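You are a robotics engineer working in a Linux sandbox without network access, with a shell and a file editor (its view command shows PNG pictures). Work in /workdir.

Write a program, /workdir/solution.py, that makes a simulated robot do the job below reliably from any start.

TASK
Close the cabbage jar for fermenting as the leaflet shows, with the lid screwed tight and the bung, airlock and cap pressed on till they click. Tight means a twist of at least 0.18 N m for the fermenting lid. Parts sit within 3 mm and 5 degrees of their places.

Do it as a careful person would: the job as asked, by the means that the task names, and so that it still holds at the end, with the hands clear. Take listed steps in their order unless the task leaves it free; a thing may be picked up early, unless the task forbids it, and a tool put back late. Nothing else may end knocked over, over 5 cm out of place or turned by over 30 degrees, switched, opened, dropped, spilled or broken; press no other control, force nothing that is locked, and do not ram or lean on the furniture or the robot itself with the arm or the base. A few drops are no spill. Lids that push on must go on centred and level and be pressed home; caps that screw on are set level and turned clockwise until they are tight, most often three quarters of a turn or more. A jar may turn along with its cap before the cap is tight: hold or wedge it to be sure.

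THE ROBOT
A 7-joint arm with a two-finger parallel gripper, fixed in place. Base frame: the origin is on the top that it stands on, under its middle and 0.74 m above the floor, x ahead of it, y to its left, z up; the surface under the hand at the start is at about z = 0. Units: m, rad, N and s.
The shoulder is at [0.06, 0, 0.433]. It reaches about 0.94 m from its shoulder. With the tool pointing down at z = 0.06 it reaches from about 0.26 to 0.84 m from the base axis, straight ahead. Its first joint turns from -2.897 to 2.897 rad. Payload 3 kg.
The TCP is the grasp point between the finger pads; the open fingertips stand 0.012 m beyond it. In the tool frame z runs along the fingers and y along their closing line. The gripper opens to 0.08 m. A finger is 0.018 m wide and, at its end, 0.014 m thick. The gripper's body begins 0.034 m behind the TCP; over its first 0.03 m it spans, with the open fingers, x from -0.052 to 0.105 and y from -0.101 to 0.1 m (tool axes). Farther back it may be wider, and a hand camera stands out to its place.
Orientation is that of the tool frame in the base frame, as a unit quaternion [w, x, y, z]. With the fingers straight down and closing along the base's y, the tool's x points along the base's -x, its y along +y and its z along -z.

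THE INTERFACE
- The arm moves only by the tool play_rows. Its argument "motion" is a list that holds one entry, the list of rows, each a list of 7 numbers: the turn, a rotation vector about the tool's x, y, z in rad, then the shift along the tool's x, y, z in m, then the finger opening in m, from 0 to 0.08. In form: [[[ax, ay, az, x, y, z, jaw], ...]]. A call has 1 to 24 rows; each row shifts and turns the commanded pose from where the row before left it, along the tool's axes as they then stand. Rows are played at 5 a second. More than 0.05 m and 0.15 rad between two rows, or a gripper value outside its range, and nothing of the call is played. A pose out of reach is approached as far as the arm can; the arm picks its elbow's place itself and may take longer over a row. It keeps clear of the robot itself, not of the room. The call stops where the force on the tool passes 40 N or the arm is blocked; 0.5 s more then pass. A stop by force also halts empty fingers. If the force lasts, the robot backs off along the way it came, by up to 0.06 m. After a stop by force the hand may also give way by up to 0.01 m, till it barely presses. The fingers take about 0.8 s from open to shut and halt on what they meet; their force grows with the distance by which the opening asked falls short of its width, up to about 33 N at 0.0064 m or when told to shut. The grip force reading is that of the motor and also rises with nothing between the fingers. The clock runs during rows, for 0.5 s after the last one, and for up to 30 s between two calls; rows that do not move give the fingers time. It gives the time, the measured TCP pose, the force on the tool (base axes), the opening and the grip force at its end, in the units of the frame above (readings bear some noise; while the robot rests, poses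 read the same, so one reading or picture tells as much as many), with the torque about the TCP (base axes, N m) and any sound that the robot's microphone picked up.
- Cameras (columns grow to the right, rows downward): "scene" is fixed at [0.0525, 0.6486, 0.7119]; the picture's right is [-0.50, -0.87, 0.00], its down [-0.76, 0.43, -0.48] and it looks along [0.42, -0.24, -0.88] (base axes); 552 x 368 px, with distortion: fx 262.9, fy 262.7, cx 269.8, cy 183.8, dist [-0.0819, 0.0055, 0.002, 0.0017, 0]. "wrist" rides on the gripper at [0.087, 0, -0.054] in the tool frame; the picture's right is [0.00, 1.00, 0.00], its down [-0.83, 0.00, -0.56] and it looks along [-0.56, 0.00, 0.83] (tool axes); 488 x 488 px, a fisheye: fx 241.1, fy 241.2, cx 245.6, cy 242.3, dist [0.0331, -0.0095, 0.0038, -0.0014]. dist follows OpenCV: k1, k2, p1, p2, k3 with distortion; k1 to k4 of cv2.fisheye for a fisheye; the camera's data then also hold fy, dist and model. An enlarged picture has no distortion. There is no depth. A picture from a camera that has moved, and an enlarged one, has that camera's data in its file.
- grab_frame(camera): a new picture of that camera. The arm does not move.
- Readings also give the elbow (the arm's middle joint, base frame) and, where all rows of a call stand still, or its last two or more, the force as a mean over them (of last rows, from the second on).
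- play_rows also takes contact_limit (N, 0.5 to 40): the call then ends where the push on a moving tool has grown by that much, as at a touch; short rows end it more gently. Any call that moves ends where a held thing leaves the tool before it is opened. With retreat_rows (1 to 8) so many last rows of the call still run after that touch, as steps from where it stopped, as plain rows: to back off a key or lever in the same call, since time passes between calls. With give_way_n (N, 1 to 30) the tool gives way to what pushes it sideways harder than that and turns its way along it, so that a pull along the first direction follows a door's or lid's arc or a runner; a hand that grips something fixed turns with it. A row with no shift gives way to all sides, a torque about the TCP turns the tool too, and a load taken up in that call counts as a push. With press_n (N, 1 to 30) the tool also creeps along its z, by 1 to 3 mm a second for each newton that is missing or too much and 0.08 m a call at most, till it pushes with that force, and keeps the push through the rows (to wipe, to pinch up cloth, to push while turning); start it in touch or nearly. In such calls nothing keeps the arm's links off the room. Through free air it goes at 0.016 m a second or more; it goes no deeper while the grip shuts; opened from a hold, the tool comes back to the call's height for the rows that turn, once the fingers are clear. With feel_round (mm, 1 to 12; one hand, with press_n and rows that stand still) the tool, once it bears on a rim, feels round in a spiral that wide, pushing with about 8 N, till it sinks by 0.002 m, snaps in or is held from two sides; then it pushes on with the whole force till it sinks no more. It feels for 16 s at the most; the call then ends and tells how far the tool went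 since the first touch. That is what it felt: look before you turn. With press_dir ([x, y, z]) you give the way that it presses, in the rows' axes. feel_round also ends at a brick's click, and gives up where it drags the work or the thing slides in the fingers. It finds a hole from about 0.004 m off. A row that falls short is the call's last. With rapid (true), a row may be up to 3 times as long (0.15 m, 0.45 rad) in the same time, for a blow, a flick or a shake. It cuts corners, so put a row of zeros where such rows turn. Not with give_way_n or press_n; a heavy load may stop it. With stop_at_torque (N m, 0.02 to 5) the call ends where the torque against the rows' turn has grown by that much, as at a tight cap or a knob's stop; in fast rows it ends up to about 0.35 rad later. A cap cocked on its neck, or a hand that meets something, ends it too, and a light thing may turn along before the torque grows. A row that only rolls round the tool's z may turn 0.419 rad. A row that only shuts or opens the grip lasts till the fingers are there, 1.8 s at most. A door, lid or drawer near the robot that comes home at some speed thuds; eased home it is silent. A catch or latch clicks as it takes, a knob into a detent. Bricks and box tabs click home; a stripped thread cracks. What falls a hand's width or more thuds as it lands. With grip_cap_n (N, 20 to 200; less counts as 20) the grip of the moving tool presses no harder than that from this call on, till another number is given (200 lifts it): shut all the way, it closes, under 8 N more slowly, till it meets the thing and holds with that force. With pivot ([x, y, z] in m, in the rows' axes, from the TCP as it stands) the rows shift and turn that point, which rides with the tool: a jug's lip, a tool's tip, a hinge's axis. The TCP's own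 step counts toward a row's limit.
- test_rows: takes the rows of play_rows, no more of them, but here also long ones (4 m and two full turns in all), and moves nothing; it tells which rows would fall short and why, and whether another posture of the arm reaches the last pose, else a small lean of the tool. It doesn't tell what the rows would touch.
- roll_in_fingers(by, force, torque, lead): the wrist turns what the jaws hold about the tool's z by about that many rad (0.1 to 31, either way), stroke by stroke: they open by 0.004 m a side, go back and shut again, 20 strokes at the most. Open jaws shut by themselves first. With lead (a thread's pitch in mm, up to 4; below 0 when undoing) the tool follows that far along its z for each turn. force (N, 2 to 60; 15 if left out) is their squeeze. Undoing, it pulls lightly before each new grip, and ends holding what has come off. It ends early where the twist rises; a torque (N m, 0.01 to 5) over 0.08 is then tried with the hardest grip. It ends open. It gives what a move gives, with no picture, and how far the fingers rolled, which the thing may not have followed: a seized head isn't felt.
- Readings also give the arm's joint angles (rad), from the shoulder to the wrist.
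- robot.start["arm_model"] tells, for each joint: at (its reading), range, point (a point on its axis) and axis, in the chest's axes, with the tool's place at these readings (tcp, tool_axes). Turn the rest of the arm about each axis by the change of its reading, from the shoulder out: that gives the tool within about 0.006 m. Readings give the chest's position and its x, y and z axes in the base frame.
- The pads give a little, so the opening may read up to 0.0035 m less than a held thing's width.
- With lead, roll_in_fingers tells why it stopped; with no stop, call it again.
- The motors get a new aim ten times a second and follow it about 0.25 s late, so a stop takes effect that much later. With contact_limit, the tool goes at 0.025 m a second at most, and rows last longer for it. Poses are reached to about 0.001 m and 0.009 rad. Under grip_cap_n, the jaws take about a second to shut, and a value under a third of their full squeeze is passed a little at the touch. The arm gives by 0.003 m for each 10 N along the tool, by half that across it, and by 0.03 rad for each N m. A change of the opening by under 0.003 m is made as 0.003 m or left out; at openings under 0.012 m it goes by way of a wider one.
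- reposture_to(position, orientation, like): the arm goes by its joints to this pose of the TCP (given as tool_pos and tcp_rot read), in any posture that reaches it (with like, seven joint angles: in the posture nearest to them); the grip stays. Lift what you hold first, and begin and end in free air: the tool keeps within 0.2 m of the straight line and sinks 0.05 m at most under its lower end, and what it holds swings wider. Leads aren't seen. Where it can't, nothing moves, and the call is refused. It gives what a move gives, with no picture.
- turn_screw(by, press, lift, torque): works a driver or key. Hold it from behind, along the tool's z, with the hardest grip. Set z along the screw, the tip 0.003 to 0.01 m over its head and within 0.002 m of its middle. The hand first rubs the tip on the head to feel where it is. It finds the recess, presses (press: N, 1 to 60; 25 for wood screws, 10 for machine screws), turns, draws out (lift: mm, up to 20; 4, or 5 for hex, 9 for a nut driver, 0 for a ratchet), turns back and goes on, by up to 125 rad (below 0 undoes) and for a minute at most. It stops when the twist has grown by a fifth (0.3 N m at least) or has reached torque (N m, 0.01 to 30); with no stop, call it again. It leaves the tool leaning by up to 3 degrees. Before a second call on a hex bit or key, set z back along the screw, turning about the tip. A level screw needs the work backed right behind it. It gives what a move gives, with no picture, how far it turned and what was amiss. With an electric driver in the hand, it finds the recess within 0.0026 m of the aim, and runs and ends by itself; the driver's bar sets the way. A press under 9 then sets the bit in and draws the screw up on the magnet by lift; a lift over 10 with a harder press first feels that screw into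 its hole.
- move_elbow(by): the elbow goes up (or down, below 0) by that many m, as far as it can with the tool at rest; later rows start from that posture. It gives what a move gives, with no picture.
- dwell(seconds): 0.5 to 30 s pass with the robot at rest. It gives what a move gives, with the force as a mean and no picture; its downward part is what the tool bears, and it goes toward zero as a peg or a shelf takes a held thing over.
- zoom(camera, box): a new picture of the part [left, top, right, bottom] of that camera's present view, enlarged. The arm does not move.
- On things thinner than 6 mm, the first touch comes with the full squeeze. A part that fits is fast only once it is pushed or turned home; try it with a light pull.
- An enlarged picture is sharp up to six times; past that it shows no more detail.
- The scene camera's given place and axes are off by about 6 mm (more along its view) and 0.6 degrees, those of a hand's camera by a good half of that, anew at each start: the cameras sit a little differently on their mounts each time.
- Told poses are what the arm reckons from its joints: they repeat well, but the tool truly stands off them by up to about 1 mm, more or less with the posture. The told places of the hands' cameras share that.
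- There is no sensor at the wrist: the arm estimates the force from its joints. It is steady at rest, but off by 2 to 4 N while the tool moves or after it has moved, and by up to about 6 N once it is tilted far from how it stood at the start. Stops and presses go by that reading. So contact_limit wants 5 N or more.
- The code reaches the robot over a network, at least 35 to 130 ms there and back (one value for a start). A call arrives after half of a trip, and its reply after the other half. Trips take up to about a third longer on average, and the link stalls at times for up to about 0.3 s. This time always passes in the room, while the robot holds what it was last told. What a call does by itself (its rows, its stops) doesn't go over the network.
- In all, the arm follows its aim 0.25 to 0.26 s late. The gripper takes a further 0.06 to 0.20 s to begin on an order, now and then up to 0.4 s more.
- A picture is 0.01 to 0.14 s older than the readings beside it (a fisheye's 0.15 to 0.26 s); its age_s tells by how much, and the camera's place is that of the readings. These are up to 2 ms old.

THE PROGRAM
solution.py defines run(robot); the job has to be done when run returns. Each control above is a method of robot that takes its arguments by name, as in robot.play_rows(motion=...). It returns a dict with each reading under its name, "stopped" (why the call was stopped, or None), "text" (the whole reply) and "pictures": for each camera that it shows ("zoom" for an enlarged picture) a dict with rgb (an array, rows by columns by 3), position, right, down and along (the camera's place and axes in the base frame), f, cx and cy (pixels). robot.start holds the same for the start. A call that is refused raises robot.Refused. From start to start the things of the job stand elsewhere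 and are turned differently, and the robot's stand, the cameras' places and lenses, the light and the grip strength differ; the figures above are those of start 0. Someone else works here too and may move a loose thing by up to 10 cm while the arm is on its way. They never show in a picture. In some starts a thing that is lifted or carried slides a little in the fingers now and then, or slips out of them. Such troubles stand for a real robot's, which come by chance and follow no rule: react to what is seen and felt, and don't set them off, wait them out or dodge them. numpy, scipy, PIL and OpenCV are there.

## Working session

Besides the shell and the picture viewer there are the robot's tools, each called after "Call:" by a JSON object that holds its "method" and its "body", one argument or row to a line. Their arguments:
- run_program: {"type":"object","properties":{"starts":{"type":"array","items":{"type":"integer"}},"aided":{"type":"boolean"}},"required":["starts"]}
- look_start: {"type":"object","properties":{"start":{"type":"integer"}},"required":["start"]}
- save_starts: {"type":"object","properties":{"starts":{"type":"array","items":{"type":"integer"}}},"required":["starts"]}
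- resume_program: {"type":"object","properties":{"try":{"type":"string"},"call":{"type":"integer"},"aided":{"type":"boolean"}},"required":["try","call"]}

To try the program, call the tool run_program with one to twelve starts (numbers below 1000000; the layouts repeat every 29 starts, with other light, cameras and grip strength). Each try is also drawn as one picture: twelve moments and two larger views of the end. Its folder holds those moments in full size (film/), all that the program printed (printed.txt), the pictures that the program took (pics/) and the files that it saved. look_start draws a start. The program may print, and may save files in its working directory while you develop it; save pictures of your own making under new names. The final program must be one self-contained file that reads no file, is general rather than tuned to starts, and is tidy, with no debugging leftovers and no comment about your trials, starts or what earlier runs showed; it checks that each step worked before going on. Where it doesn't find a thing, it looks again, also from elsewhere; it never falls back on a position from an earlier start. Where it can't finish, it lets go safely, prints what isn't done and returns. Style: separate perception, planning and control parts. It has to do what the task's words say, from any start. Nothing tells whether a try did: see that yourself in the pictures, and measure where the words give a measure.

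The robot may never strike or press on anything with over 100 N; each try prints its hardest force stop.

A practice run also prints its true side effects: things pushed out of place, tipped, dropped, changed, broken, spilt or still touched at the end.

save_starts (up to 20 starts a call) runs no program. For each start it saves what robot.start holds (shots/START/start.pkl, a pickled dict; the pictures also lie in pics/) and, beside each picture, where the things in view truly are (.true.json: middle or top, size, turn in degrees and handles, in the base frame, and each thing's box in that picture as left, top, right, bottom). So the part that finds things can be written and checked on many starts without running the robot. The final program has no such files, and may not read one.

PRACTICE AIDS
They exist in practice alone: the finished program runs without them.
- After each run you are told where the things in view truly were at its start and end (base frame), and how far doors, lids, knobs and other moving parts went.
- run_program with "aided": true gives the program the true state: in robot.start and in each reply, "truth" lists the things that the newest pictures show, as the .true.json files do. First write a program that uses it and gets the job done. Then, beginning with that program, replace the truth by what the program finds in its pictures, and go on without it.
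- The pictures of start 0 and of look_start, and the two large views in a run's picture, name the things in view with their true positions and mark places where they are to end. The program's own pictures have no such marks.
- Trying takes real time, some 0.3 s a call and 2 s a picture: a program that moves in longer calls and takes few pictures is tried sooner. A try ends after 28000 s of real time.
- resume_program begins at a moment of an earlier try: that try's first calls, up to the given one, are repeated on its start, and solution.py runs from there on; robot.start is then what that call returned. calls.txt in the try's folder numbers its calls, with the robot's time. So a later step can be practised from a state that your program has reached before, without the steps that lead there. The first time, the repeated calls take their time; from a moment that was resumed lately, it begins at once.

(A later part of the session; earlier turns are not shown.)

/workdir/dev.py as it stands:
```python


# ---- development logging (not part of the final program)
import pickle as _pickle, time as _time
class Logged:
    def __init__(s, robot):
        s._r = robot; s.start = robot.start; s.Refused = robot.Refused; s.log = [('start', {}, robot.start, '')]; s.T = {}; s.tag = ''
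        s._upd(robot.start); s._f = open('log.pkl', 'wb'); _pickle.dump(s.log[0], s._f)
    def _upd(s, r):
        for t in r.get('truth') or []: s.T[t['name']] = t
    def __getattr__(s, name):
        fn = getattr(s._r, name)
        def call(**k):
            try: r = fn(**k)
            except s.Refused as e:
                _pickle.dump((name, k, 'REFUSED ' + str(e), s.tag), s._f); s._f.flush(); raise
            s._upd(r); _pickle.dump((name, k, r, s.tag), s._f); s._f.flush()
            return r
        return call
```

Call:
{"method": "run_program", "body": {
  "starts": [0,1,2,3,4,5,6,7],
  "aided": true
}}

```text
start 0: the program ran to its end; ended at 36 s after 32 calls; force stops 0; side effects: none; picture: runs/032_start0/film.png
truly, at the start (base frame, m): follower disc middle [0.067, 0.604, 0.025], turned 113.0 degrees; stoneware weight middle [0.248, 0.79, 0.02], turned -61.0 degrees; rim seal middle [0.034, 0.787, 0.006], turned 141.0 degrees; airlock bell middle [0.279, 0.345, 0.016], turned 39.0 degrees; fermenting lid middle [0.027, 0.479, 0.021], turned 175.0 degrees; rubber bung middle [0.198, 0.327, 0.011], turned 63.0 degrees; airlock middle [0.394, 0.377, 0.017], turned 112.0 degrees; airlock cap middle [0.408, 0.252, 0.008], turned -145.0 degrees; cabbage jar middle [0.255, 0.46, 0.079], turned -90.0 degrees; leaflet middle [0.588, 0.507, 0.133], turned -86.0 degrees
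truly, at the end (base frame, m): follower disc middle [0.067, 0.604, 0.025], turned 113.0 degrees; stoneware weight middle [0.248, 0.79, 0.02], turned -61.0 degrees; rim seal middle [0.034, 0.787, 0.006], turned 141.0 degrees; airlock bell middle [0.279, 0.345, 0.016], turned 39.0 degrees; fermenting lid middle [0.027, 0.479, 0.021], turned 175.0 degrees; rubber bung middle [0.198, 0.327, 0.011], turned 63.0 degrees; airlock middle [0.394, 0.377, 0.017], turned 112.0 degrees; airlock cap middle [0.408, 0.252, 0.008], turned -145.0 degrees; cabbage jar middle [0.255, 0.46, 0.079], turned -90.0 degrees; leaflet middle [0.588, 0.507, 0.133], turned -86.0 degrees; drying block middle [0.24, 0.13, 0.011], turned -90.0 degrees
[0.224 0.387 0.38 ] [ True] [ 1.17 -0.32  0.    2.56  0.    0.91 -0.  ] [-0.04 -0.    0.04  0.    0.02 -0.   -0.02] 1.9 [-0.2 -0.1  0.3] None
refused [-0.163  0.356  0.38 ] [ True] [ 2.13 -0.32  0.    2.56  0.    0.91 -0.  ] it found no way there; nothing moved
[0.041 0.55  0.38 ] [ True] [ 1.61  0.06  0.    2.13 -0.    0.95  0.  ] [-0.16 -0.    0.15  0.   -0.01 -0.    0.  ] 5.3 [ 1.5 -0.6 -0.2] None
[0.289 0.352 0.38 ] [ True] [ 1.   -0.32  0.    2.56  0.    0.91 -0.  ] [-0.  0.  0. -0. -0. -0.  0.] 8.9 [-0.2  1.   0. ] None
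[0.449 0.158 0.38 ] [ True] [ 0.38 -0.32  0.    2.56  0.    0.91 -0.  ] [-0. -0.  0.  0.  0. -0.  0.] 11.8 [-0.1 -0.  -0.3] None
[ 0.46  -0.129  0.38 ] [ True] [-0.31 -0.32  0.    2.56  0.    0.91 -0.  ] [ 0.01  0.   -0.01 -0.   -0.    0.    0.  ] 14.8 [-0.2 -0.  -0.3] None
[0.416 0.223 0.38 ] [ True] [ 0.56 -0.32  0.    2.56  0.    0.91 -0.  ] [-0.01 -0.    0.01  0.    0.   -0.   -0.  ] 18.2 [-0.3  0.6 -0.3] None
[0.255 0.46  0.36 ] [ True] [ 1.17 -0.05  0.    2.33  0.    0.87 -1.19] [-0.12  0.    0.12 -0.    0.   -0.   -0.  ] 22.4 [0.3 0.2 0. ] None
[0.255 0.46  0.3  ] [ True] [ 1.17  0.05  0.    2.38 -0.    0.71 -2.76] [-0.15 -0.    0.15  0.   -0.02 -0.    0.01] 26.3 [-0.6 -0.4  0. ] None
[0.255 0.46  0.3  ] [ True] [ 1.17  0.05  0.    2.38 -0.    0.71 -1.19] [-0.14  0.    0.14  0.   -0.01  0.    0.01] 30.4 [ 0.3 -0.8 -0.1] None
[0.255 0.46  0.3  ] [ True] [ 1.17  0.05  0.    2.38 -0.    0.71  0.38] [-0.13 -0.    0.13  0.   -0.01 -0.    0.01] 34.4 [ 0.2 -0.9 -0.4] None
['airlock', 'airlock bell', 'airlock cap', 'cabbage jar', 'drying block', 'fermenting lid', 'follower disc', 'green cabbage', 'kraut spoon', 'leaflet', 'rim seal', 'rubber bung', 'stoneware weight']

start 1: the program ran to its end; ended at 40 s after 34 calls; force stops 0; side effects: none; picture: runs/032_start1/film.png
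truly, at the start (base frame, m): follower disc middle [0.574, 0.28, 0.025], turned 26.0 degrees; stoneware weight middle [0.655, 0.339, 0.02], turned -40.0 degrees; rim seal middle [0.563, 0.649, 0.006], turned 128.0 degrees; airlock bell middle [0.184, 0.086, 0.016], turned -177.0 degrees; fermenting lid middle [0.281, 0.399, 0.021], turned -9.0 degrees; rubber bung middle [0.323, 0.112, 0.011], turned -111.0 degrees; airlock middle [0.37, 0.134, 0.017], turned -107.0 degrees; airlock cap middle [0.38, 0.015, 0.008], turned 13.0 degrees; cabbage jar middle [0.435, 0.216, 0.079], turned -135.0 degrees; leaflet middle [0.708, 0.081, 0.133], turned -145.0 degrees
truly, at the end (base frame, m): follower disc middle [0.574, 0.28, 0.025], turned 26.0 degrees; stoneware weight middle [0.655, 0.339, 0.02], turned -40.0 degrees; rim seal middle [0.563, 0.649, 0.006], turned 128.0 degrees; airlock bell middle [0.184, 0.086, 0.016], turned -177.0 degrees; fermenting lid middle [0.281, 0.399, 0.021], turned -9.0 degrees; rubber bung middle [0.323, 0.112, 0.011], turned -111.0 degrees; airlock middle [0.37, 0.134, 0.017], turned -107.0 degrees; airlock cap middle [0.38, 0.015, 0.008], turned 13.0 degrees; cabbage jar middle [0.435, 0.216, 0.079], turned -135.0 degrees; leaflet middle [0.708, 0.081, 0.133], turned -145.0 degrees; drying block middle [0.191, -0.007, 0.011], turned -135.0 degrees
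[0.424 0.21  0.38 ] [ True] [ 0.52 -0.32  0.    2.56 -0.    0.91 -0.  ] [ 0.02 -0.   -0.02  0.   -0.01 -0.    0.01] 1.7 [ 0.1 -0.1 -0.2] None
[0.097 0.419 0.38 ] [ True] [ 1.48 -0.32  0.    2.56 -0.    0.91 -0.  ] [-0.04  0.    0.04 -0.    0.02  0.   -0.01] 5.1 [-0.3  0.1 -0.3] None
[0.376 0.45  0.38 ] [ True] [ 0.96  0.06  0.    2.13 -0.    0.95 -0.  ] [ 0.16  0.   -0.16 -0.    0.01  0.01 -0.01] 8.7 [-0.3 -0.1 -0.1] None
[0.455 0.143 0.38 ] [ True] [ 0.35 -0.32  0.    2.56 -0.    0.91 -0.  ] [-0.01 -0.    0.01  0.   -0.    0.    0.  ] 12.7 [ 0.  -0.   0.1] None
[ 0.465 -0.109  0.38 ] [ True] [-0.26 -0.32  0.    2.56 -0.    0.91 -0.  ] [ 0.01  0.   -0.01 -0.    0.    0.01 -0.  ] 15.6 [-0.6  0.1 -0.1] None
[ 0.3   -0.344  0.38 ] [ True] [-0.96 -0.32  0.    2.56 -0.    0.91 -0.  ] [ 0.03 -0.01 -0.03  0.01 -0.01 -0.01  0.01] 18.7 [-0.5  0.7 -0.6] None
[ 0.478 -0.037  0.38 ] [ True] [-0.09 -0.32  0.    2.56 -0.    0.91 -0.  ] [-0.  0.  0. -0.  0.  0. -0.] 22.8 [-0.3 -0.7 -0.3] None
[0.435 0.216 0.36 ] [ True] [ 0.52 -0.25  0.    2.54 -0.    0.85 -1.05] [-0.02 -0.    0.02  0.    0.01 -0.   -0.01] 26.1 [ 0.  -0.2  0.2] None
[0.435 0.216 0.3  ] [ True] [ 0.52 -0.13  0.    2.6  -0.    0.67 -2.62] [ 0.04 -0.   -0.04 -0.   -0.01  0.01  0.01] 30.1 [-0.1 -0.4  0. ] None
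[0.435 0.216 0.3  ] [ True] [ 0.52 -0.13  0.    2.6  -0.    0.67 -1.05] [-0.08 -0.    0.08 -0.    0.01  0.01 -0.01] 34.3 [-0.2 -0.9  0.5] None
[0.435 0.216 0.3  ] [ True] [ 0.52 -0.13  0.    2.6  -0.    0.67  0.52] [-0.11 -0.    0.11  0.    0.02  0.   -0.01] 38.5 [ 0.  -0.6 -0.1] None
['airlock', 'airlock bell', 'airlock cap', 'cabbage jar', 'drying block', 'fermenting lid', 'follower disc', 'green cabbage', 'kraut spoon', 'leaflet', 'rim seal', 'rubber bung', 'stoneware weight']

start 2: the program ran to its end; ended at 37 s after 34 calls; force stops 0; side effects: none; picture: runs/032_start2/film.png
truly, at the start (base frame, m): follower disc middle [0.267, 0.198, 0.025], turned 116.0 degrees; stoneware weight middle [0.461, 0.13, 0.02], turned 91.0 degrees; rim seal middle [0.508, 0.396, 0.006], turned 141.0 degrees; airlock bell middle [0.236, 0.061, 0.016], turned 141.0 degrees; fermenting lid middle [0.684, 0.139, 0.021], turned 58.0 degrees; rubber bung middle [0.404, -0.094, 0.011], turned -161.0 degrees; airlock middle [0.449, -0.117, 0.017], turned 62.0 degrees; airlock cap middle [0.239, -0.223, 0.008], turned -160.0 degrees; cabbage jar middle [0.364, 0.004, 0.079], turned -135.0 degrees; leaflet middle [0.65, -0.168, 0.133], turned -130.0 degrees
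truly, at the end (base frame, m): follower disc middle [0.267, 0.198, 0.025], turned 116.0 degrees; stoneware weight middle [0.461, 0.13, 0.02], turned 91.0 degrees; rim seal middle [0.508, 0.396, 0.006], turned 141.0 degrees; airlock bell middle [0.236, 0.061, 0.016], turned 141.0 degrees; fermenting lid middle [0.684, 0.139, 0.021], turned 58.0 degrees; rubber bung middle [0.404, -0.094, 0.011], turned -161.0 degrees; airlock middle [0.449, -0.117, 0.017], turned 62.0 degrees; airlock cap middle [0.239, -0.223, 0.008], turned -160.0 degrees; cabbage jar middle [0.364, 0.004, 0.079], turned -135.0 degrees; leaflet middle [0.65, -0.168, 0.133], turned -130.0 degrees; drying block middle [0.12, -0.219, 0.011], turned -135.0 degrees
[0.48  0.006 0.38 ] [ True] [ 0.01 -0.32 -0.    2.56  0.    0.91 -0.  ] [-0.   -0.    0.01 -0.   -0.   -0.    0.01] 1.0 [0.3 0.5 0.5] None
[0.296 0.347 0.38 ] [ True] [ 0.97 -0.32 -0.    2.56  0.    0.91 -0.  ] [-0.02  0.    0.02 -0.    0.01  0.   -0.01] 4.4 [-0.2  0.3 -0.2] None
[0.555 0.239 0.38 ] [ True] [ 0.45  0.06 -0.    2.13 -0.    0.95 -0.  ] [ 0.2   0.   -0.2   0.    0.02 -0.   -0.01] 7.3 [ 0.  -0.6 -0.6] None
[ 0.475 -0.067  0.38 ] [ True] [-0.16 -0.32 -0.    2.56  0.    0.91 -0.  ] [ 0.01 -0.   -0.01  0.   -0.   -0.   -0.  ] 10.7 [-0.2 -0.3 -0.5] None
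[ 0.361 -0.293  0.38 ] [ True] [-0.77 -0.32 -0.    2.56  0.    0.91 -0.  ] [ 0.02 -0.   -0.02  0.   -0.01 -0.    0.  ] 13.6 [-0.1 -0.2  0.2] None
[ 0.102 -0.418  0.38 ] [ True] [-1.47 -0.32 -0.    2.56  0.    0.91 -0.  ] [ 0.04  0.   -0.04 -0.   -0.02  0.    0.02] 16.9 [-0.8  0.3 -0.2] None
[ 0.407 -0.236  0.38 ] [ True] [-0.6  -0.32 -0.    2.56  0.    0.91 -0.  ] [ 0.01  0.   -0.01 -0.   -0.01  0.    0.01] 20.2 [0.6 0.6 0.1] None
[0.364 0.004 0.36 ] [ True] [ 0.01 -0.71 -0.    2.91  0.    0.94  0.01] [-0. -0.  0.  0.  0. -0.  0.] 23.1 [-0.4  0.4  0. ] None
[0.364 0.004 0.3  ] [False] [-0.3  -0.58  0.38  2.98  0.31  0.74 -1.77] [ 0.02  0.   -0.02  0.   -0.02 -0.    0.  ] 27.4 [-0.4  0.  -0.3] None
[0.364 0.004 0.3  ] [False] [-0.29 -0.58  0.37  2.98  0.3   0.74 -0.2 ] [ 0.02 -0.   -0.02  0.01 -0.01 -0.01  0.01] 31.7 [-0.1 -0.3 -0.4] None
[0.364 0.004 0.3  ] [False] [-0.3  -0.58  0.39  2.98  0.32  0.74  1.36] [-0.01 -0.01  0.02  0.    0.01 -0.   -0.  ] 35.9 [ 0.  -0.1 -0.1] None
['airlock', 'airlock bell', 'airlock cap', 'cabbage jar', 'drying block', 'fermenting lid', 'follower disc', 'green cabbage', 'leaflet', 'rim seal', 'rubber bung', 'stoneware weight']

start 3: the program ran to its end; ended at 40 s after 34 calls; force stops 0; side effects: none; picture: runs/032_start3/film.png
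truly, at the start (base frame, m): follower disc middle [0.516, 0.321, 0.025], turned -12.0 degrees; stoneware weight middle [0.636, 0.538, 0.02], turned -75.0 degrees; rim seal middle [0.747, 0.467, 0.006], turned 130.0 degrees; airlock bell middle [0.179, 0.021, 0.016], turned 24.0 degrees; fermenting lid middle [0.68, 0.297, 0.021], turned -121.0 degrees; rubber bung middle [0.423, 0.209, 0.011], turned 56.0 degrees; airlock middle [0.409, -0.021, 0.017], turned -139.0 degrees; airlock cap middle [0.308, -0.189, 0.008], turned -15.0 degrees; cabbage jar middle [0.506, 0.145, 0.079], turned -135.0 degrees
truly, at the end (base frame, m): follower disc middle [0.516, 0.321, 0.025], turned -12.0 degrees; stoneware weight middle [0.636, 0.538, 0.02], turned -75.0 degrees; rim seal middle [0.747, 0.467, 0.006], turned 130.0 degrees; airlock bell middle [0.179, 0.021, 0.016], turned 24.0 degrees; fermenting lid middle [0.68, 0.297, 0.021], turned -121.0 degrees; rubber bung middle [0.423, 0.209, 0.011], turned 56.0 degrees; airlock middle [0.409, -0.021, 0.017], turned -139.0 degrees; airlock cap middle [0.308, -0.189, 0.008], turned -15.0 degrees; cabbage jar middle [0.506, 0.145, 0.079], turned -135.0 degrees; leaflet middle [0.738, -0.029, 0.133], turned -128.0 degrees; drying block middle [0.262, -0.078, 0.011], turned -135.0 degrees
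[0.459 0.13  0.38 ] [ True] [ 0.31 -0.32  0.    2.56  0.    0.91 -0.  ] [-0.01  0.    0.01 -0.    0.    0.   -0.  ] 1.3 [ 0.3 -0.7  0.1] None
[0.183 0.402 0.38 ] [ True] [ 1.27 -0.32  0.    2.56  0.    0.91 -0.  ] [-0.04  0.    0.04 -0.    0.01 -0.   -0.  ] 4.7 [-0.6  0.4 -0.1] None
[0.462 0.375 0.38 ] [ True] [ 0.75  0.06  0.    2.13  0.    0.95 -0.  ] [ 0.17  0.   -0.17 -0.    0.01  0.   -0.  ] 8.3 [-0.4  0.7  0.1] None
[0.476 0.058 0.38 ] [ True] [ 0.14 -0.32  0.    2.56  0.    0.91 -0.  ] [-0.   -0.    0.01 -0.   -0.    0.   -0.  ] 12.3 [-0.5  0.9 -0.1] None
[ 0.434 -0.191  0.38 ] [ True] [-0.47 -0.32  0.    2.56  0.    0.91 -0.  ] [ 0.01  0.   -0.01 -0.   -0.    0.    0.  ] 15.3 [ 0.2  0.  -0.4] None
[ 0.224 -0.387  0.38 ] [ True] [-1.17 -0.32  0.    2.56  0.    0.91 -0.  ] [ 0.04 -0.   -0.04  0.   -0.01 -0.    0.01] 18.4 [-0.4  0.6 -0.4] None
[ 0.462 -0.123  0.38 ] [ True] [-0.3  -0.32  0.    2.56  0.    0.91 -0.  ] [ 0.   -0.   -0.01  0.   -0.   -0.    0.01] 22.7 [-0.6 -0.1  0.1] None
[0.506 0.145 0.36 ] [ True] [ 0.31 -0.14  0.    2.43  0.    0.85 -1.26] [-0.08 -0.    0.08  0.    0.02 -0.   -0.01] 26.3 [ 0.  -0.1 -0.1] None
[0.506 0.145 0.3  ] [ True] [ 0.31 -0.03  0.    2.48  0.    0.69 -2.83] [-0.01 -0.    0.01  0.    0.   -0.   -0.01] 30.3 [ 0.2 -0.4 -0.1] None
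[0.506 0.145 0.3  ] [ True] [ 0.31 -0.03  0.    2.48  0.    0.69 -1.26] [-0.05  0.    0.04  0.   -0.   -0.   -0.  ] 34.6 [ 0.3 -0.5 -0.3] None
[0.506 0.145 0.3  ] [ True] [ 0.31 -0.03  0.    2.48  0.    0.69  0.31] [-0.08 -0.    0.08  0.   -0.   -0.01 -0.  ] 38.9 [ 0.2 -0.5 -0.4] None
['airlock', 'airlock bell', 'airlock cap', 'cabbage jar', 'drying block', 'fermenting lid', 'follower disc', 'green cabbage', 'kraut spoon', 'leaflet', 'rim seal', 'rubber bung', 'stoneware weight']

start 4: the program ran to its end; ended at 39 s after 34 calls; force stops 0; side effects: none; picture: runs/032_start4/film.png
truly, at the start (base frame, m): follower disc middle [0.312, 0.397, 0.025], turned -127.0 degrees; stoneware weight middle [0.206, 0.416, 0.02], turned -167.0 degrees; rim seal middle [0.292, 0.666, 0.006], turned 39.0 degrees; airlock bell middle [0.32, 0.06, 0.016], turned 1.0 degrees; fermenting lid middle [0.33, 0.526, 0.021], turned 24.0 degrees; rubber bung middle [0.103, 0.226, 0.011], turned -61.0 degrees; airlock middle [0.248, 0.08, 0.017], turned -173.0 degrees; airlock cap middle [0.404, -0.149, 0.008], turned -80.0 degrees; cabbage jar middle [0.255, 0.26, 0.079], turned -90.0 degrees
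truly, at the end (base frame, m): follower disc middle [0.312, 0.397, 0.025], turned -127.0 degrees; stoneware weight middle [0.206, 0.416, 0.02], turned -167.0 degrees; rim seal middle [0.292, 0.666, 0.006], turned 39.0 degrees; airlock bell middle [0.32, 0.06, 0.016], turned 1.0 degrees; fermenting lid middle [0.33, 0.526, 0.021], turned 24.0 degrees; rubber bung middle [0.103, 0.226, 0.011], turned -61.0 degrees; airlock middle [0.248, 0.08, 0.017], turned -173.0 degrees; airlock cap middle [0.404, -0.149, 0.008], turned -80.0 degrees; cabbage jar middle [0.255, 0.26, 0.079], turned -90.0 degrees; leaflet middle [0.552, 0.347, 0.133], turned -86.0 degrees; drying block middle [0.24, -0.07, 0.011], turned -90.0 degrees
[0.312 0.336 0.38 ] [ True] [ 0.93 -0.32  0.    2.56  0.    0.91 -0.  ] [-0.03  0.    0.02 -0.    0.01 -0.   -0.01] 2.6 [ 0.3 -0.  -0.5] None
[-0.071  0.399  0.38 ] [ True] [ 1.89 -0.32  0.    2.56  0.    0.91 -0.  ] [-0.05 -0.    0.05  0.    0.02 -0.   -0.01] 5.9 [-0.2 -0.7 -0.2] None
[0.173 0.538 0.38 ] [ True] [1.36 0.06 0.   2.13 0.   0.95 0.  ] [ 0.15 -0.   -0.15  0.01  0.01 -0.01 -0.01] 9.3 [-1.4 -0.2 -0.1] None
[0.366 0.287 0.38 ] [ True] [ 0.75 -0.32  0.    2.56  0.    0.91 -0.  ] [-0.  0.  0. -0.  0.  0. -0.] 13.1 [-0.4  0.5 -0.6] None
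[0.476 0.059 0.38 ] [ True] [ 0.14 -0.32  0.    2.56  0.    0.91 -0.  ] [ 0.   -0.   -0.    0.    0.   -0.   -0.01] 15.9 [-0.4 -0.3  0.1] None
[ 0.417 -0.222  0.38 ] [ True] [-0.56 -0.32  0.    2.56  0.    0.91 -0.  ] [ 0.01  0.   -0.01 -0.   -0.    0.    0.  ] 18.9 [ 0.1 -0.  -0.3] None
[0.459 0.131 0.38 ] [ True] [ 0.32 -0.32  0.    2.56  0.    0.91 -0.  ] [-0.01 -0.    0.01 -0.    0.   -0.   -0.01] 22.9 [ 0.5 -0.6  0.5] None
[0.255 0.26  0.36 ] [ True] [ 0.93 -0.62  0.    2.85  0.    0.91  0.14] [-0.02 -0.    0.03  0.    0.01  0.   -0.01] 25.6 [-0.5 -0.2 -0.2] None
[0.255 0.26  0.3  ] [ True] [ 0.93 -0.47  0.    2.93  0.    0.69 -1.43] [ 0.  0. -0. -0. -0.  0. -0.] 29.5 [ 0.1 -0.2 -0.3] None
[0.255 0.26  0.3  ] [ True] [ 0.93 -0.47  0.    2.93  0.    0.69  0.14] [-0.03 -0.    0.03  0.    0.02 -0.   -0.02] 33.6 [ 0.3 -1.   0. ] None
[0.255 0.26  0.3  ] [ True] [ 0.93 -0.47  0.    2.93  0.    0.69  1.71] [-0.04 -0.    0.04  0.    0.03 -0.   -0.02] 37.6 [ 0.5 -0.9 -0.4] None
['airlock', 'airlock bell', 'airlock cap', 'cabbage jar', 'drying block', 'fermenting lid', 'follower disc', 'green cabbage', 'kraut spoon', 'leaflet', 'rim seal', 'rubber bung', 'stoneware weight']

start 5: the program ran to its end; ended at 40 s after 34 calls; force stops 0; side effects: none; picture: runs/032_start5/film.png
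truly, at the start (base frame, m): follower disc middle [0.343, -0.446, 0.025], turned -132.0 degrees; stoneware weight middle [0.106, -0.566, 0.02], turned -176.0 degrees; rim seal middle [0.476, -0.417, 0.006], turned -83.0 degrees; airlock bell middle [0.183, -0.282, 0.016], turned -131.0 degrees; fermenting lid middle [0.434, -0.733, 0.021], turned 150.0 degrees; rubber bung middle [-0.205, -0.16, 0.011], turned -125.0 degrees; airlock middle [0.03, -0.218, 0.017], turned -21.0 degrees; airlock cap middle [0.119, -0.271, 0.008], turned -117.0 degrees; cabbage jar middle [0.11, -0.4, 0.079], turned 135.0 degrees; leaflet middle [-0.071, -0.684, 0.133], turned 131.0 degrees
truly, at the end (base frame, m): follower disc middle [0.343, -0.446, 0.025], turned -132.0 degrees; stoneware weight middle [0.106, -0.566, 0.02], turned -176.0 degrees; rim seal middle [0.476, -0.417, 0.006], turned -83.0 degrees; airlock bell middle [0.183, -0.282, 0.016], turned -131.0 degrees; fermenting lid middle [0.434, -0.733, 0.021], turned 150.0 degrees; rubber bung middle [-0.205, -0.16, 0.011], turned -125.0 degrees; airlock middle [0.03, -0.218, 0.017], turned -21.0 degrees; airlock cap middle [0.119, -0.271, 0.008], turned -117.0 degrees; cabbage jar middle [0.11, -0.4, 0.079], turned 135.0 degrees; leaflet middle [-0.071, -0.684, 0.133], turned 131.0 degrees; drying block middle [-0.113, -0.156, 0.011], turned 135.0 degrees
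[ 0.112 -0.417  0.38 ] [ True] [-1.45 -0.32 -0.    2.56 -0.    0.91 -0.  ] [ 0.01  0.   -0.01 -0.   -0.    0.    0.  ] 2.8 [0.3 0.2 0.2] None
[ 0.431 -0.196  0.38 ] [ True] [-0.49 -0.32 -0.    2.56 -0.    0.91 -0.  ] [ 0.01  0.   -0.   -0.   -0.    0.    0.  ] 6.2 [0.3 0.6 0.2] None
[ 0.352 -0.466  0.38 ] [ True] [-1.01  0.06 -0.    2.13 -0.    0.95 -0.  ] [ 0.1  -0.   -0.11  0.    0.01 -0.   -0.01] 9.3 [-0.4 -0.1  0. ] None
[ 0.039 -0.419  0.38 ] [ True] [-1.62 -0.32 -0.    2.56 -0.    0.91 -0.  ] [ 0. -0.  0.  0.  0. -0.  0.] 12.6 [-0.1  0.5  0. ] None
[-0.198 -0.332  0.38 ] [ True] [-2.23 -0.32 -0.    2.56 -0.    0.91 -0.  ] [ 0.06 -0.   -0.06  0.   -0.02 -0.    0.02] 15.7 [-0.6  0.8 -0.1] None
[-0.351 -0.088  0.38 ] [ True] [-2.8  -0.32 -0.13  2.56 -0.05  0.91  0.04] [ 0.14 -0.01 -0.14 -0.   -0.05  0.    0.04] 18.5 [-0.2  0.3  0.2] None
[-0.136 -0.371  0.38 ] [ True] [-2.06 -0.32 -0.    2.56 -0.    0.91 -0.  ] [-0.02 -0.    0.02 -0.    0.01  0.   -0.01] 22.1 [-0.7  0.7  0.6] None
[ 0.11 -0.4   0.36] [ True] [-1.45 -0.34 -0.    2.63 -0.    0.85  0.12] [ 0.03 -0.   -0.03 -0.   -0.02  0.    0.01] 25.1 [-0.5  0.7  0. ] None
[ 0.11 -0.4   0.3 ] [ True] [-1.45 -0.21  0.    2.69  0.    0.66 -1.45] [ 0.08 -0.   -0.08 -0.   -0.03  0.    0.02] 29.8 [-0.1  0.1  0.2] None
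[ 0.11 -0.4   0.3 ] [ True] [-1.45 -0.21 -0.    2.69  0.    0.66  0.12] [ 0.01 -0.   -0.01  0.   -0.   -0.   -0.  ] 34.0 [ 0.   0.1 -0.1] None
[ 0.11 -0.4   0.3 ] [ True] [-1.45 -0.21 -0.    2.69  0.    0.66  1.69] [-0.    0.    0.    0.   -0.   -0.    0.01] 38.2 [ 0.1  0.  -0.3] None
['airlock', 'airlock bell', 'airlock cap', 'cabbage jar', 'drying block', 'fermenting lid', 'follower disc', 'green cabbage', 'leaflet', 'rim seal', 'rubber bung', 'stoneware weight']

start 6: the program ran to its end; ended at 40 s after 34 calls; force stops 0; side effects: none; picture: runs/032_start6/film.png
truly, at the start (base frame, m): follower disc middle [0.277, 0.093, 0.025], turned -166.0 degrees; stoneware weight middle [0.724, 0.429, 0.02], turned 8.0 degrees; rim seal middle [0.338, 0.264, 0.006], turned -27.0 degrees; airlock bell middle [0.384, -0.088, 0.016], turned 14.0 degrees; fermenting lid middle [0.686, 0.155, 0.021], turned 141.0 degrees; rubber bung middle [0.336, -0.136, 0.011], turned -130.0 degrees; airlock middle [0.431, -0.149, 0.017], turned 141.0 degrees; airlock cap middle [0.083, -0.338, 0.008], turned -56.0 degrees; leaflet middle [0.618, -0.206, 0.133], turned -135.0 degrees; cabbage jar middle [0.4, 0.039, 0.079], turned -135.0 degrees
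truly, at the end (base frame, m): follower disc middle [0.277, 0.093, 0.025], turned -166.0 degrees; stoneware weight middle [0.724, 0.429, 0.02], turned 8.0 degrees; rim seal middle [0.338, 0.264, 0.006], turned -27.0 degrees; airlock bell middle [0.384, -0.088, 0.016], turned 14.0 degrees; fermenting lid middle [0.686, 0.155, 0.021], turned 141.0 degrees; rubber bung middle [0.336, -0.136, 0.011], turned -130.0 degrees; airlock middle [0.431, -0.149, 0.017], turned 141.0 degrees; airlock cap middle [0.083, -0.338, 0.008], turned -56.0 degrees; cabbage jar middle [0.4, 0.039, 0.079], turned -135.0 degrees; leaflet middle [0.618, -0.206, 0.133], turned -135.0 degrees; drying block middle [0.156, -0.184, 0.011], turned -135.0 degrees
[0.477 0.048 0.38 ] [ True] [ 0.11 -0.32 -0.    2.56 -0.    0.91 -0.  ] [-0.01 -0.    0.01  0.    0.   -0.    0.  ] 1.8 [-0.3  0.  -0.3] None
[0.26  0.369 0.38 ] [ True] [ 1.07 -0.32 -0.    2.56 -0.    0.91 -0.  ] [ 0.02  0.   -0.02 -0.   -0.01  0.    0.01] 5.3 [-0.4  0.5 -0.1] None
[0.529 0.288 0.38 ] [ True] [ 0.55  0.06 -0.    2.13  0.    0.95 -0.  ] [ 0.09 -0.   -0.09  0.    0.   -0.   -0.  ] 9.1 [-0.3  0.3 -0.2] None
[ 0.479 -0.025  0.38 ] [ True] [-0.06 -0.32 -0.    2.56 -0.    0.91 -0.  ] [ 0. -0. -0.  0. -0. -0.  0.] 12.9 [-0.3 -0.1  0.1] None
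[ 0.389 -0.261  0.38 ] [ True] [-0.67 -0.32 -0.    2.56 -0.    0.91 -0.  ] [ 0.02 -0.   -0.02  0.   -0.01 -0.    0.01] 15.9 [-0.5 -0.3  0. ] None
[ 0.144 -0.412  0.38 ] [ True] [-1.37 -0.32 -0.    2.56 -0.    0.91 -0.  ] [ 0.01 -0.   -0.01  0.   -0.   -0.01  0.  ] 19.1 [-0.3 -0.1 -0.6] None
[ 0.429 -0.2    0.38 ] [ True] [-0.5  -0.32 -0.    2.56 -0.    0.91 -0.  ] [ 0. -0. -0.  0.  0. -0. -0.] 22.6 [-0.3  0.2  0.2] None
[0.4   0.039 0.36 ] [ True] [ 0.11 -0.55 -0.    2.81 -0.    0.89  0.11] [-0.    0.    0.01 -0.    0.    0.01 -0.  ] 25.6 [0.  0.3 0.5] None
[0.4   0.039 0.3  ] [ True] [ 0.11 -0.41 -0.    2.88 -0.    0.67 -1.46] [ 0.  0. -0. -0.  0.  0.  0.] 29.7 [ 0.  -0.3 -0.5] None
[0.4   0.039 0.3  ] [ True] [ 0.11 -0.41 -0.    2.88 -0.    0.67  0.11] [-0.01  0.    0.01 -0.    0.01  0.   -0.  ] 34.0 [ 0.2 -0.1 -0.2] None
[0.4   0.039 0.3  ] [ True] [ 0.11 -0.41  0.    2.88 -0.    0.67  1.69] [-0.02  0.    0.03 -0.    0.02  0.   -0.01] 38.5 [0.  0.1 0. ] None
['airlock', 'airlock bell', 'airlock cap', 'cabbage jar', 'drying block', 'fermenting lid', 'follower disc', 'green cabbage', 'leaflet', 'rim seal', 'rubber bung', 'stoneware weight']

start 7: the program ran to its end; ended at 38 s after 34 calls; force stops 0; side effects: none; picture: runs/032_start7/film.png
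truly, at the start (base frame, m): follower disc middle [0.318, 0.251, 0.025], turned 65.0 degrees; stoneware weight middle [0.64, 0.179, 0.02], turned -149.0 degrees; rim seal middle [0.61, 0.587, 0.006], turned -154.0 degrees; airlock bell middle [0.414, -0.013, 0.016], turned -68.0 degrees; fermenting lid middle [0.549, 0.419, 0.021], turned -73.0 degrees; rubber bung middle [0.35, -0.046, 0.011], turned -68.0 degrees; airlock middle [0.258, 0.083, 0.017], turned -151.0 degrees; airlock cap middle [0.217, -0.18, 0.008], turned 142.0 degrees; cabbage jar middle [0.435, 0.145, 0.079], turned -135.0 degrees
truly, at the end (base frame, m): follower disc middle [0.318, 0.251, 0.025], turned 65.0 degrees; stoneware weight middle [0.64, 0.179, 0.02], turned -149.0 degrees; rim seal middle [0.61, 0.587, 0.006], turned -154.0 degrees; airlock bell middle [0.414, -0.013, 0.016], turned -68.0 degrees; fermenting lid middle [0.549, 0.419, 0.021], turned -73.0 degrees; rubber bung middle [0.35, -0.046, 0.011], turned -68.0 degrees; airlock middle [0.258, 0.083, 0.017], turned -151.0 degrees; airlock cap middle [0.217, -0.18, 0.008], turned 142.0 degrees; cabbage jar middle [0.435, 0.145, 0.079], turned -135.0 degrees; leaflet middle [0.706, -0.032, 0.133], turned -128.0 degrees; drying block middle [0.191, -0.078, 0.011], turned -135.0 degrees
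[0.452 0.151 0.38 ] [ True] [ 0.37 -0.32 -0.    2.56 -0.    0.91  0.  ] [-0.01  0.    0.01 -0.    0.01  0.   -0.01] 1.8 [ 0.2 -0.2  0. ] None
[0.16  0.408 0.38 ] [ True] [ 1.33 -0.32 -0.    2.56 -0.    0.91  0.  ] [-0.03 -0.    0.04  0.    0.01 -0.   -0.  ] 5.1 [-0.6  0.5 -0.3] None
[0.441 0.396 0.38 ] [ True] [ 0.81  0.06 -0.    2.13 -0.    0.95  0.  ] [ 0.17  0.   -0.17 -0.    0.01  0.   -0.01] 8.1 [ 0.3 -0.2  0.1] None
[0.472 0.081 0.38 ] [ True] [ 0.19 -0.32 -0.    2.56 -0.    0.91  0.  ] [-0.01 -0.    0.    0.    0.01 -0.   -0.01] 11.3 [ 0.1 -1.1  0. ] None
[ 0.444 -0.17   0.38 ] [ True] [-0.42 -0.32 -0.    2.56 -0.    0.91  0.  ] [ 0.   -0.   -0.    0.   -0.   -0.    0.01] 14.5 [-0.3 -0.  -0.3] None
[ 0.245 -0.377  0.38 ] [ True] [-1.11 -0.32 -0.    2.56 -0.    0.91  0.  ] [ 0.02  0.   -0.02 -0.   -0.01  0.    0.  ] 17.7 [-0.6 -0.1  0.2] None
[ 0.468 -0.101  0.38 ] [ True] [-0.24 -0.32 -0.    2.56 -0.    0.91  0.  ] [ 0. -0. -0.  0. -0.  0.  0.] 21.1 [0.  0.4 0.1] None
[0.435 0.145 0.36 ] [ True] [ 0.37 -0.34 -0.    2.63 -0.    0.85 -1.2 ] [-0.03  0.    0.03 -0.    0.02  0.   -0.01] 24.6 [ 0.1 -0.2 -0.3] None
[0.435 0.145 0.3  ] [ True] [ 0.37 -0.21 -0.    2.69 -0.    0.66 -2.77] [ 0.03 -0.   -0.03  0.   -0.01  0.    0.  ] 28.5 [-0.2 -0.1  0.1] None
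[0.435 0.145 0.3  ] [ True] [ 0.37 -0.21 -0.    2.69 -0.    0.66 -1.2 ] [-0.02 -0.    0.02  0.    0.01 -0.   -0.01] 32.7 [-0.2  0.  -0.1] None
[0.435 0.145 0.3  ] [ True] [ 0.37 -0.21 -0.    2.69 -0.    0.66  0.37] [-0.04 -0.    0.05  0.    0.02  0.   -0.02] 36.9 [-0.1 -0.1  0. ] None
['airlock', 'airlock bell', 'airlock cap', 'cabbage jar', 'drying block', 'fermenting lid', 'follower disc', 'green cabbage', 'kraut spoon', 'leaflet', 'rim seal', 'rubber bung', 'stoneware weight']
```

```bash
cd /workdir && cat >> dev.py <<'EOF'
_out = open('dev.txt', 'w')
import builtins as _b
def print(*a):
    _b.print(*a, file=_out, flush=True)
EOF
cat src/00_head.py src/30_kin.py dev.py collect.py > solution.py; ls runs/032_start0; du -sh runs/032_start0; df -h /workdir | tail -1
```

```text
calls.txt
film
film.png
log.pkl
pics
printed.txt
solution.py
19M	runs/032_start0
/dev/vda        252G  1.9G   80G   3% /
```

Call:
{"method": "run_program", "body": {
  "starts": [8,9,10,11,12,13,14],
  "aided": true
}}

```text
start 8: the program ran to its end; ended at 40 s after 34 calls; force stops 0; side effects: none; picture: runs/033_start8/film.png
truly, at the start (base frame, m): follower disc middle [0.634, 0.487, 0.025], turned 135.0 degrees; stoneware weight middle [0.416, 0.346, 0.02], turned -142.0 degrees; rim seal middle [0.764, 0.454, 0.006], turned -159.0 degrees; airlock bell middle [0.563, 0.114, 0.016], turned -24.0 degrees; fermenting lid middle [0.671, 0.316, 0.021], turned -26.0 degrees; rubber bung middle [0.417, 0.066, 0.011], turned -96.0 degrees; airlock middle [0.329, 0.078, 0.017], turned -47.0 degrees; airlock cap middle [0.207, 0.182, 0.008], turned -115.0 degrees; cabbage jar middle [0.506, 0.216, 0.079], turned -135.0 degrees; drying block middle [0.262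, -0.007, 0.011], turned -135.0 degrees; leaflet middle [0.805, 0.05, 0.133], turned -141.0 degrees
truly, at the end (base frame, m): follower disc middle [0.634, 0.487, 0.025], turned 135.0 degrees; stoneware weight middle [0.416, 0.346, 0.02], turned -142.0 degrees; rim seal middle [0.764, 0.454, 0.006], turned -159.0 degrees; airlock bell middle [0.563, 0.114, 0.016], turned -24.0 degrees; fermenting lid middle [0.671, 0.316, 0.021], turned -26.0 degrees; rubber bung middle [0.417, 0.066, 0.011], turned -96.0 degrees; airlock middle [0.329, 0.078, 0.017], turned -47.0 degrees; airlock cap middle [0.207, 0.182, 0.008], turned -115.0 degrees; cabbage jar middle [0.506, 0.216, 0.079], turned -135.0 degrees; leaflet middle [0.805, 0.05, 0.133], turned -141.0 degrees; drying block middle [0.262, -0.007, 0.011], turned -135.0 degrees

start 9: the program ran to its end; ended at 40 s after 34 calls; force stops 0; side effects: none; picture: runs/033_start9/film.png
truly, at the start (base frame, m): follower disc middle [0.537, 0.37, 0.025], turned 4.0 degrees; stoneware weight middle [0.556, 0.212, 0.02], turned 117.0 degrees; rim seal middle [0.726, 0.454, 0.006], turned -74.0 degrees; airlock bell middle [0.229, 0.016, 0.016], turned 22.0 degrees; fermenting lid middle [0.39, 0.235, 0.021], turned -76.0 degrees; rubber bung middle [0.339, 0.125, 0.011], turned -20.0 degrees; airlock middle [0.277, -0.277, 0.017], turned -50.0 degrees; airlock cap middle [0.391, -0.118, 0.008], turned -115.0 degrees
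truly, at the end (base frame, m): follower disc middle [0.537, 0.37, 0.025], turned 4.0 degrees; stoneware weight middle [0.556, 0.212, 0.02], turned 117.0 degrees; rim seal middle [0.726, 0.454, 0.006], turned -74.0 degrees; airlock bell middle [0.229, 0.016, 0.016], turned 22.0 degrees; fermenting lid middle [0.39, 0.235, 0.021], turned -76.0 degrees; rubber bung middle [0.339, 0.125, 0.011], turned -20.0 degrees; airlock middle [0.277, -0.277, 0.017], turned -50.0 degrees; airlock cap middle [0.391, -0.118, 0.008], turned -115.0 degrees; cabbage jar middle [0.435, 0.074, 0.079], turned -135.0 degrees; leaflet middle [0.666, 0.001, 0.133], turned -145.0 degrees; drying block middle [0.191, -0.148, 0.011], turned -135.0 degrees

start 10: the program ran to its end; ended at 25 s after 24 calls; force stops 0; side effects: none; picture: runs/033_start10/film.png
truly, at the start (base frame, m): follower disc middle [0.085, 0.274, 0.025], turned -23.0 degrees; stoneware weight middle [0.053, 0.55, 0.02], turned -54.0 degrees; rim seal middle [0.228, 0.403, 0.006], turned -101.0 degrees; airlock bell middle [0.351, -0.003, 0.016], turned -9.0 degrees; fermenting lid middle [0.388, 0.474, 0.021], turned -147.0 degrees; rubber bung middle [0.297, -0.067, 0.011], turned 152.0 degrees; airlock middle [0.139, -0.254, 0.017], turned -41.0 degrees; airlock cap middle [0.278, 0.01, 0.008], turned -118.0 degrees
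truly, at the end (base frame, m): follower disc middle [0.085, 0.274, 0.025], turned -23.0 degrees; stoneware weight middle [0.053, 0.55, 0.02], turned -54.0 degrees; rim seal middle [0.228, 0.403, 0.006], turned -101.0 degrees; airlock bell middle [0.351, -0.003, 0.016], turned -9.0 degrees; fermenting lid middle [0.388, 0.474, 0.021], turned -147.0 degrees; rubber bung middle [0.297, -0.067, 0.011], turned 152.0 degrees; airlock middle [0.139, -0.254, 0.017], turned -41.0 degrees; airlock cap middle [0.278, 0.01, 0.008], turned -118.0 degrees; leaflet middle [0.515, 0.165, 0.133], turned -98.0 degrees; cabbage jar middle [0.255, 0.16, 0.079], turned -90.0 degrees

start 11: the program ran to its end; ended at 39 s after 34 calls; force stops 0; side effects: none; picture: runs/033_start11/film.png
truly, at the start (base frame, m): follower disc middle [0.892, 0.091, 0.025], turned 0.0 degrees; stoneware weight middle [0.655, -0.123, 0.02], turned -126.0 degrees; rim seal middle [0.617, 0.163, 0.006], turned 73.0 degrees; airlock bell middle [0.381, -0.05, 0.016], turned 82.0 degrees; fermenting lid middle [0.811, -0.059, 0.021], turned -142.0 degrees; rubber bung middle [0.472, 0.031, 0.011], turned -48.0 degrees; airlock middle [0.391, -0.195, 0.017], turned 26.0 degrees; airlock cap middle [0.316, -0.153, 0.008], turned 75.0 degrees; cabbage jar middle [0.51, -0.105, 0.079], turned -180.0 degrees
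truly, at the end (base frame, m): follower disc middle [0.892, 0.091, 0.025], turned 0.0 degrees; stoneware weight middle [0.655, -0.123, 0.02], turned -126.0 degrees; rim seal middle [0.617, 0.163, 0.006], turned 73.0 degrees; airlock bell middle [0.381, -0.05, 0.016], turned 82.0 degrees; fermenting lid middle [0.811, -0.059, 0.021], turned -142.0 degrees; rubber bung middle [0.472, 0.031, 0.011], turned -48.0 degrees; airlock middle [0.391, -0.195, 0.017], turned 26.0 degrees; airlock cap middle [0.316, -0.153, 0.008], turned 75.0 degrees; cabbage jar middle [0.51, -0.105, 0.079], turned -180.0 degrees; leaflet middle [0.533, -0.386, 0.133], turned 167.0 degrees; drying block middle [0.18, -0.09, 0.011], turned -180.0 degrees

start 12: the program ran to its end; ended at 41 s after 34 calls; force stops 0; side effects: none; picture: runs/033_start12/film.png
truly, at the start (base frame, m): follower disc middle [0.436, 0.427, 0.025], turned 2.0 degrees; stoneware weight middle [0.676, 0.572, 0.02], turned -5.0 degrees; rim seal middle [0.694, 0.406, 0.006], turned -48.0 degrees; airlock bell middle [0.233, -0.124, 0.016], turned 81.0 degrees; fermenting lid middle [0.568, 0.301, 0.021], turned -117.0 degrees; rubber bung middle [0.307, 0.314, 0.011], turned 123.0 degrees; airlock middle [0.398, -0.05, 0.017], turned 146.0 degrees; airlock cap middle [0.275, 0.187, 0.008], turned 8.0 degrees; leaflet middle [0.664, 0.108, 0.133], turned -134.0 degrees; cabbage jar middle [0.435, 0.216, 0.079], turned -135.0 degrees
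truly, at the end (base frame, m): follower disc middle [0.436, 0.427, 0.025], turned 2.0 degrees; stoneware weight middle [0.676, 0.572, 0.02], turned -5.0 degrees; rim seal middle [0.694, 0.406, 0.006], turned -48.0 degrees; airlock bell middle [0.233, -0.124, 0.016], turned 81.0 degrees; fermenting lid middle [0.568, 0.301, 0.021], turned -117.0 degrees; rubber bung middle [0.307, 0.314, 0.011], turned 123.0 degrees; airlock middle [0.398, -0.05, 0.017], turned 146.0 degrees; airlock cap middle [0.275, 0.187, 0.008], turned 8.0 degrees; cabbage jar middle [0.435, 0.216, 0.079], turned -135.0 degrees; leaflet middle [0.664, 0.108, 0.133], turned -134.0 degrees; drying block middle [0.191, -0.007, 0.011], turned -135.0 degrees

start 13: the program ran to its end; ended at 38 s after 34 calls; force stops 0; side effects: none; picture: runs/033_start13/film.png
truly, at the start (base frame, m): follower disc middle [0.487, -0.353, 0.025], turned -88.0 degrees; stoneware weight middle [0.778, -0.138, 0.02], turned -135.0 degrees; rim seal middle [0.526, -0.121, 0.006], turned 115.0 degrees; airlock bell middle [0.191, -0.236, 0.016], turned 126.0 degrees; fermenting lid middle [0.65, -0.352, 0.021], turned 87.0 degrees; rubber bung middle [0.126, -0.364, 0.011], turned -21.0 degrees; airlock middle [0.181, -0.357, 0.017], turned -150.0 degrees; airlock cap middle [-0.069, -0.36, 0.008], turned 46.0 degrees
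truly, at the end (base frame, m): follower disc middle [0.487, -0.353, 0.025], turned -88.0 degrees; stoneware weight middle [0.778, -0.138, 0.02], turned -135.0 degrees; rim seal middle [0.526, -0.121, 0.006], turned 115.0 degrees; airlock bell middle [0.191, -0.236, 0.016], turned 126.0 degrees; fermenting lid middle [0.65, -0.352, 0.021], turned 87.0 degrees; rubber bung middle [0.126, -0.364, 0.011], turned -21.0 degrees; airlock middle [0.181, -0.357, 0.017], turned -150.0 degrees; airlock cap middle [-0.069, -0.36, 0.008], turned 46.0 degrees; cabbage jar middle [0.36, -0.255, 0.079], turned -180.0 degrees; leaflet middle [0.346, -0.537, 0.133], turned 175.0 degrees; drying block middle [0.03, -0.24, 0.011], turned -180.0 degrees

start 14: the program ran to its end; ended at 42 s after 34 calls; force stops 0; side effects: none; picture: runs/033_start14/film.png
truly, at the start (base frame, m): follower disc middle [0.551, 0.291, 0.025], turned 1.0 degrees; stoneware weight middle [0.474, 0.394, 0.02], turned -110.0 degrees; rim seal middle [0.623, 0.544, 0.006], turned 17.0 degrees; airlock bell middle [0.415, 0.047, 0.016], turned 68.0 degrees; fermenting lid middle [0.686, 0.198, 0.021], turned 36.0 degrees; rubber bung middle [0.405, 0.194, 0.011], turned 90.0 degrees; airlock middle [0.262, 0.031, 0.017], turned 57.0 degrees; airlock cap middle [0.375, -0.122, 0.008], turned -101.0 degrees; cabbage jar middle [0.506, 0.145, 0.079], turned -135.0 degrees
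truly, at the end (base frame, m): follower disc middle [0.551, 0.291, 0.025], turned 1.0 degrees; stoneware weight middle [0.474, 0.394, 0.02], turned -110.0 degrees; rim seal middle [0.623, 0.544, 0.006], turned 17.0 degrees; airlock bell middle [0.415, 0.047, 0.016], turned 68.0 degrees; fermenting lid middle [0.686, 0.198, 0.021], turned 36.0 degrees; rubber bung middle [0.405, 0.194, 0.011], turned 90.0 degrees; airlock middle [0.262, 0.031, 0.017], turned 57.0 degrees; airlock cap middle [0.375, -0.122, 0.008], turned -101.0 degrees; cabbage jar middle [0.506, 0.145, 0.079], turned -135.0 degrees; leaflet middle [0.738, -0.023, 0.133], turned -142.0 degrees; drying block middle [0.262, -0.078, 0.011], turned -135.0 degrees
```

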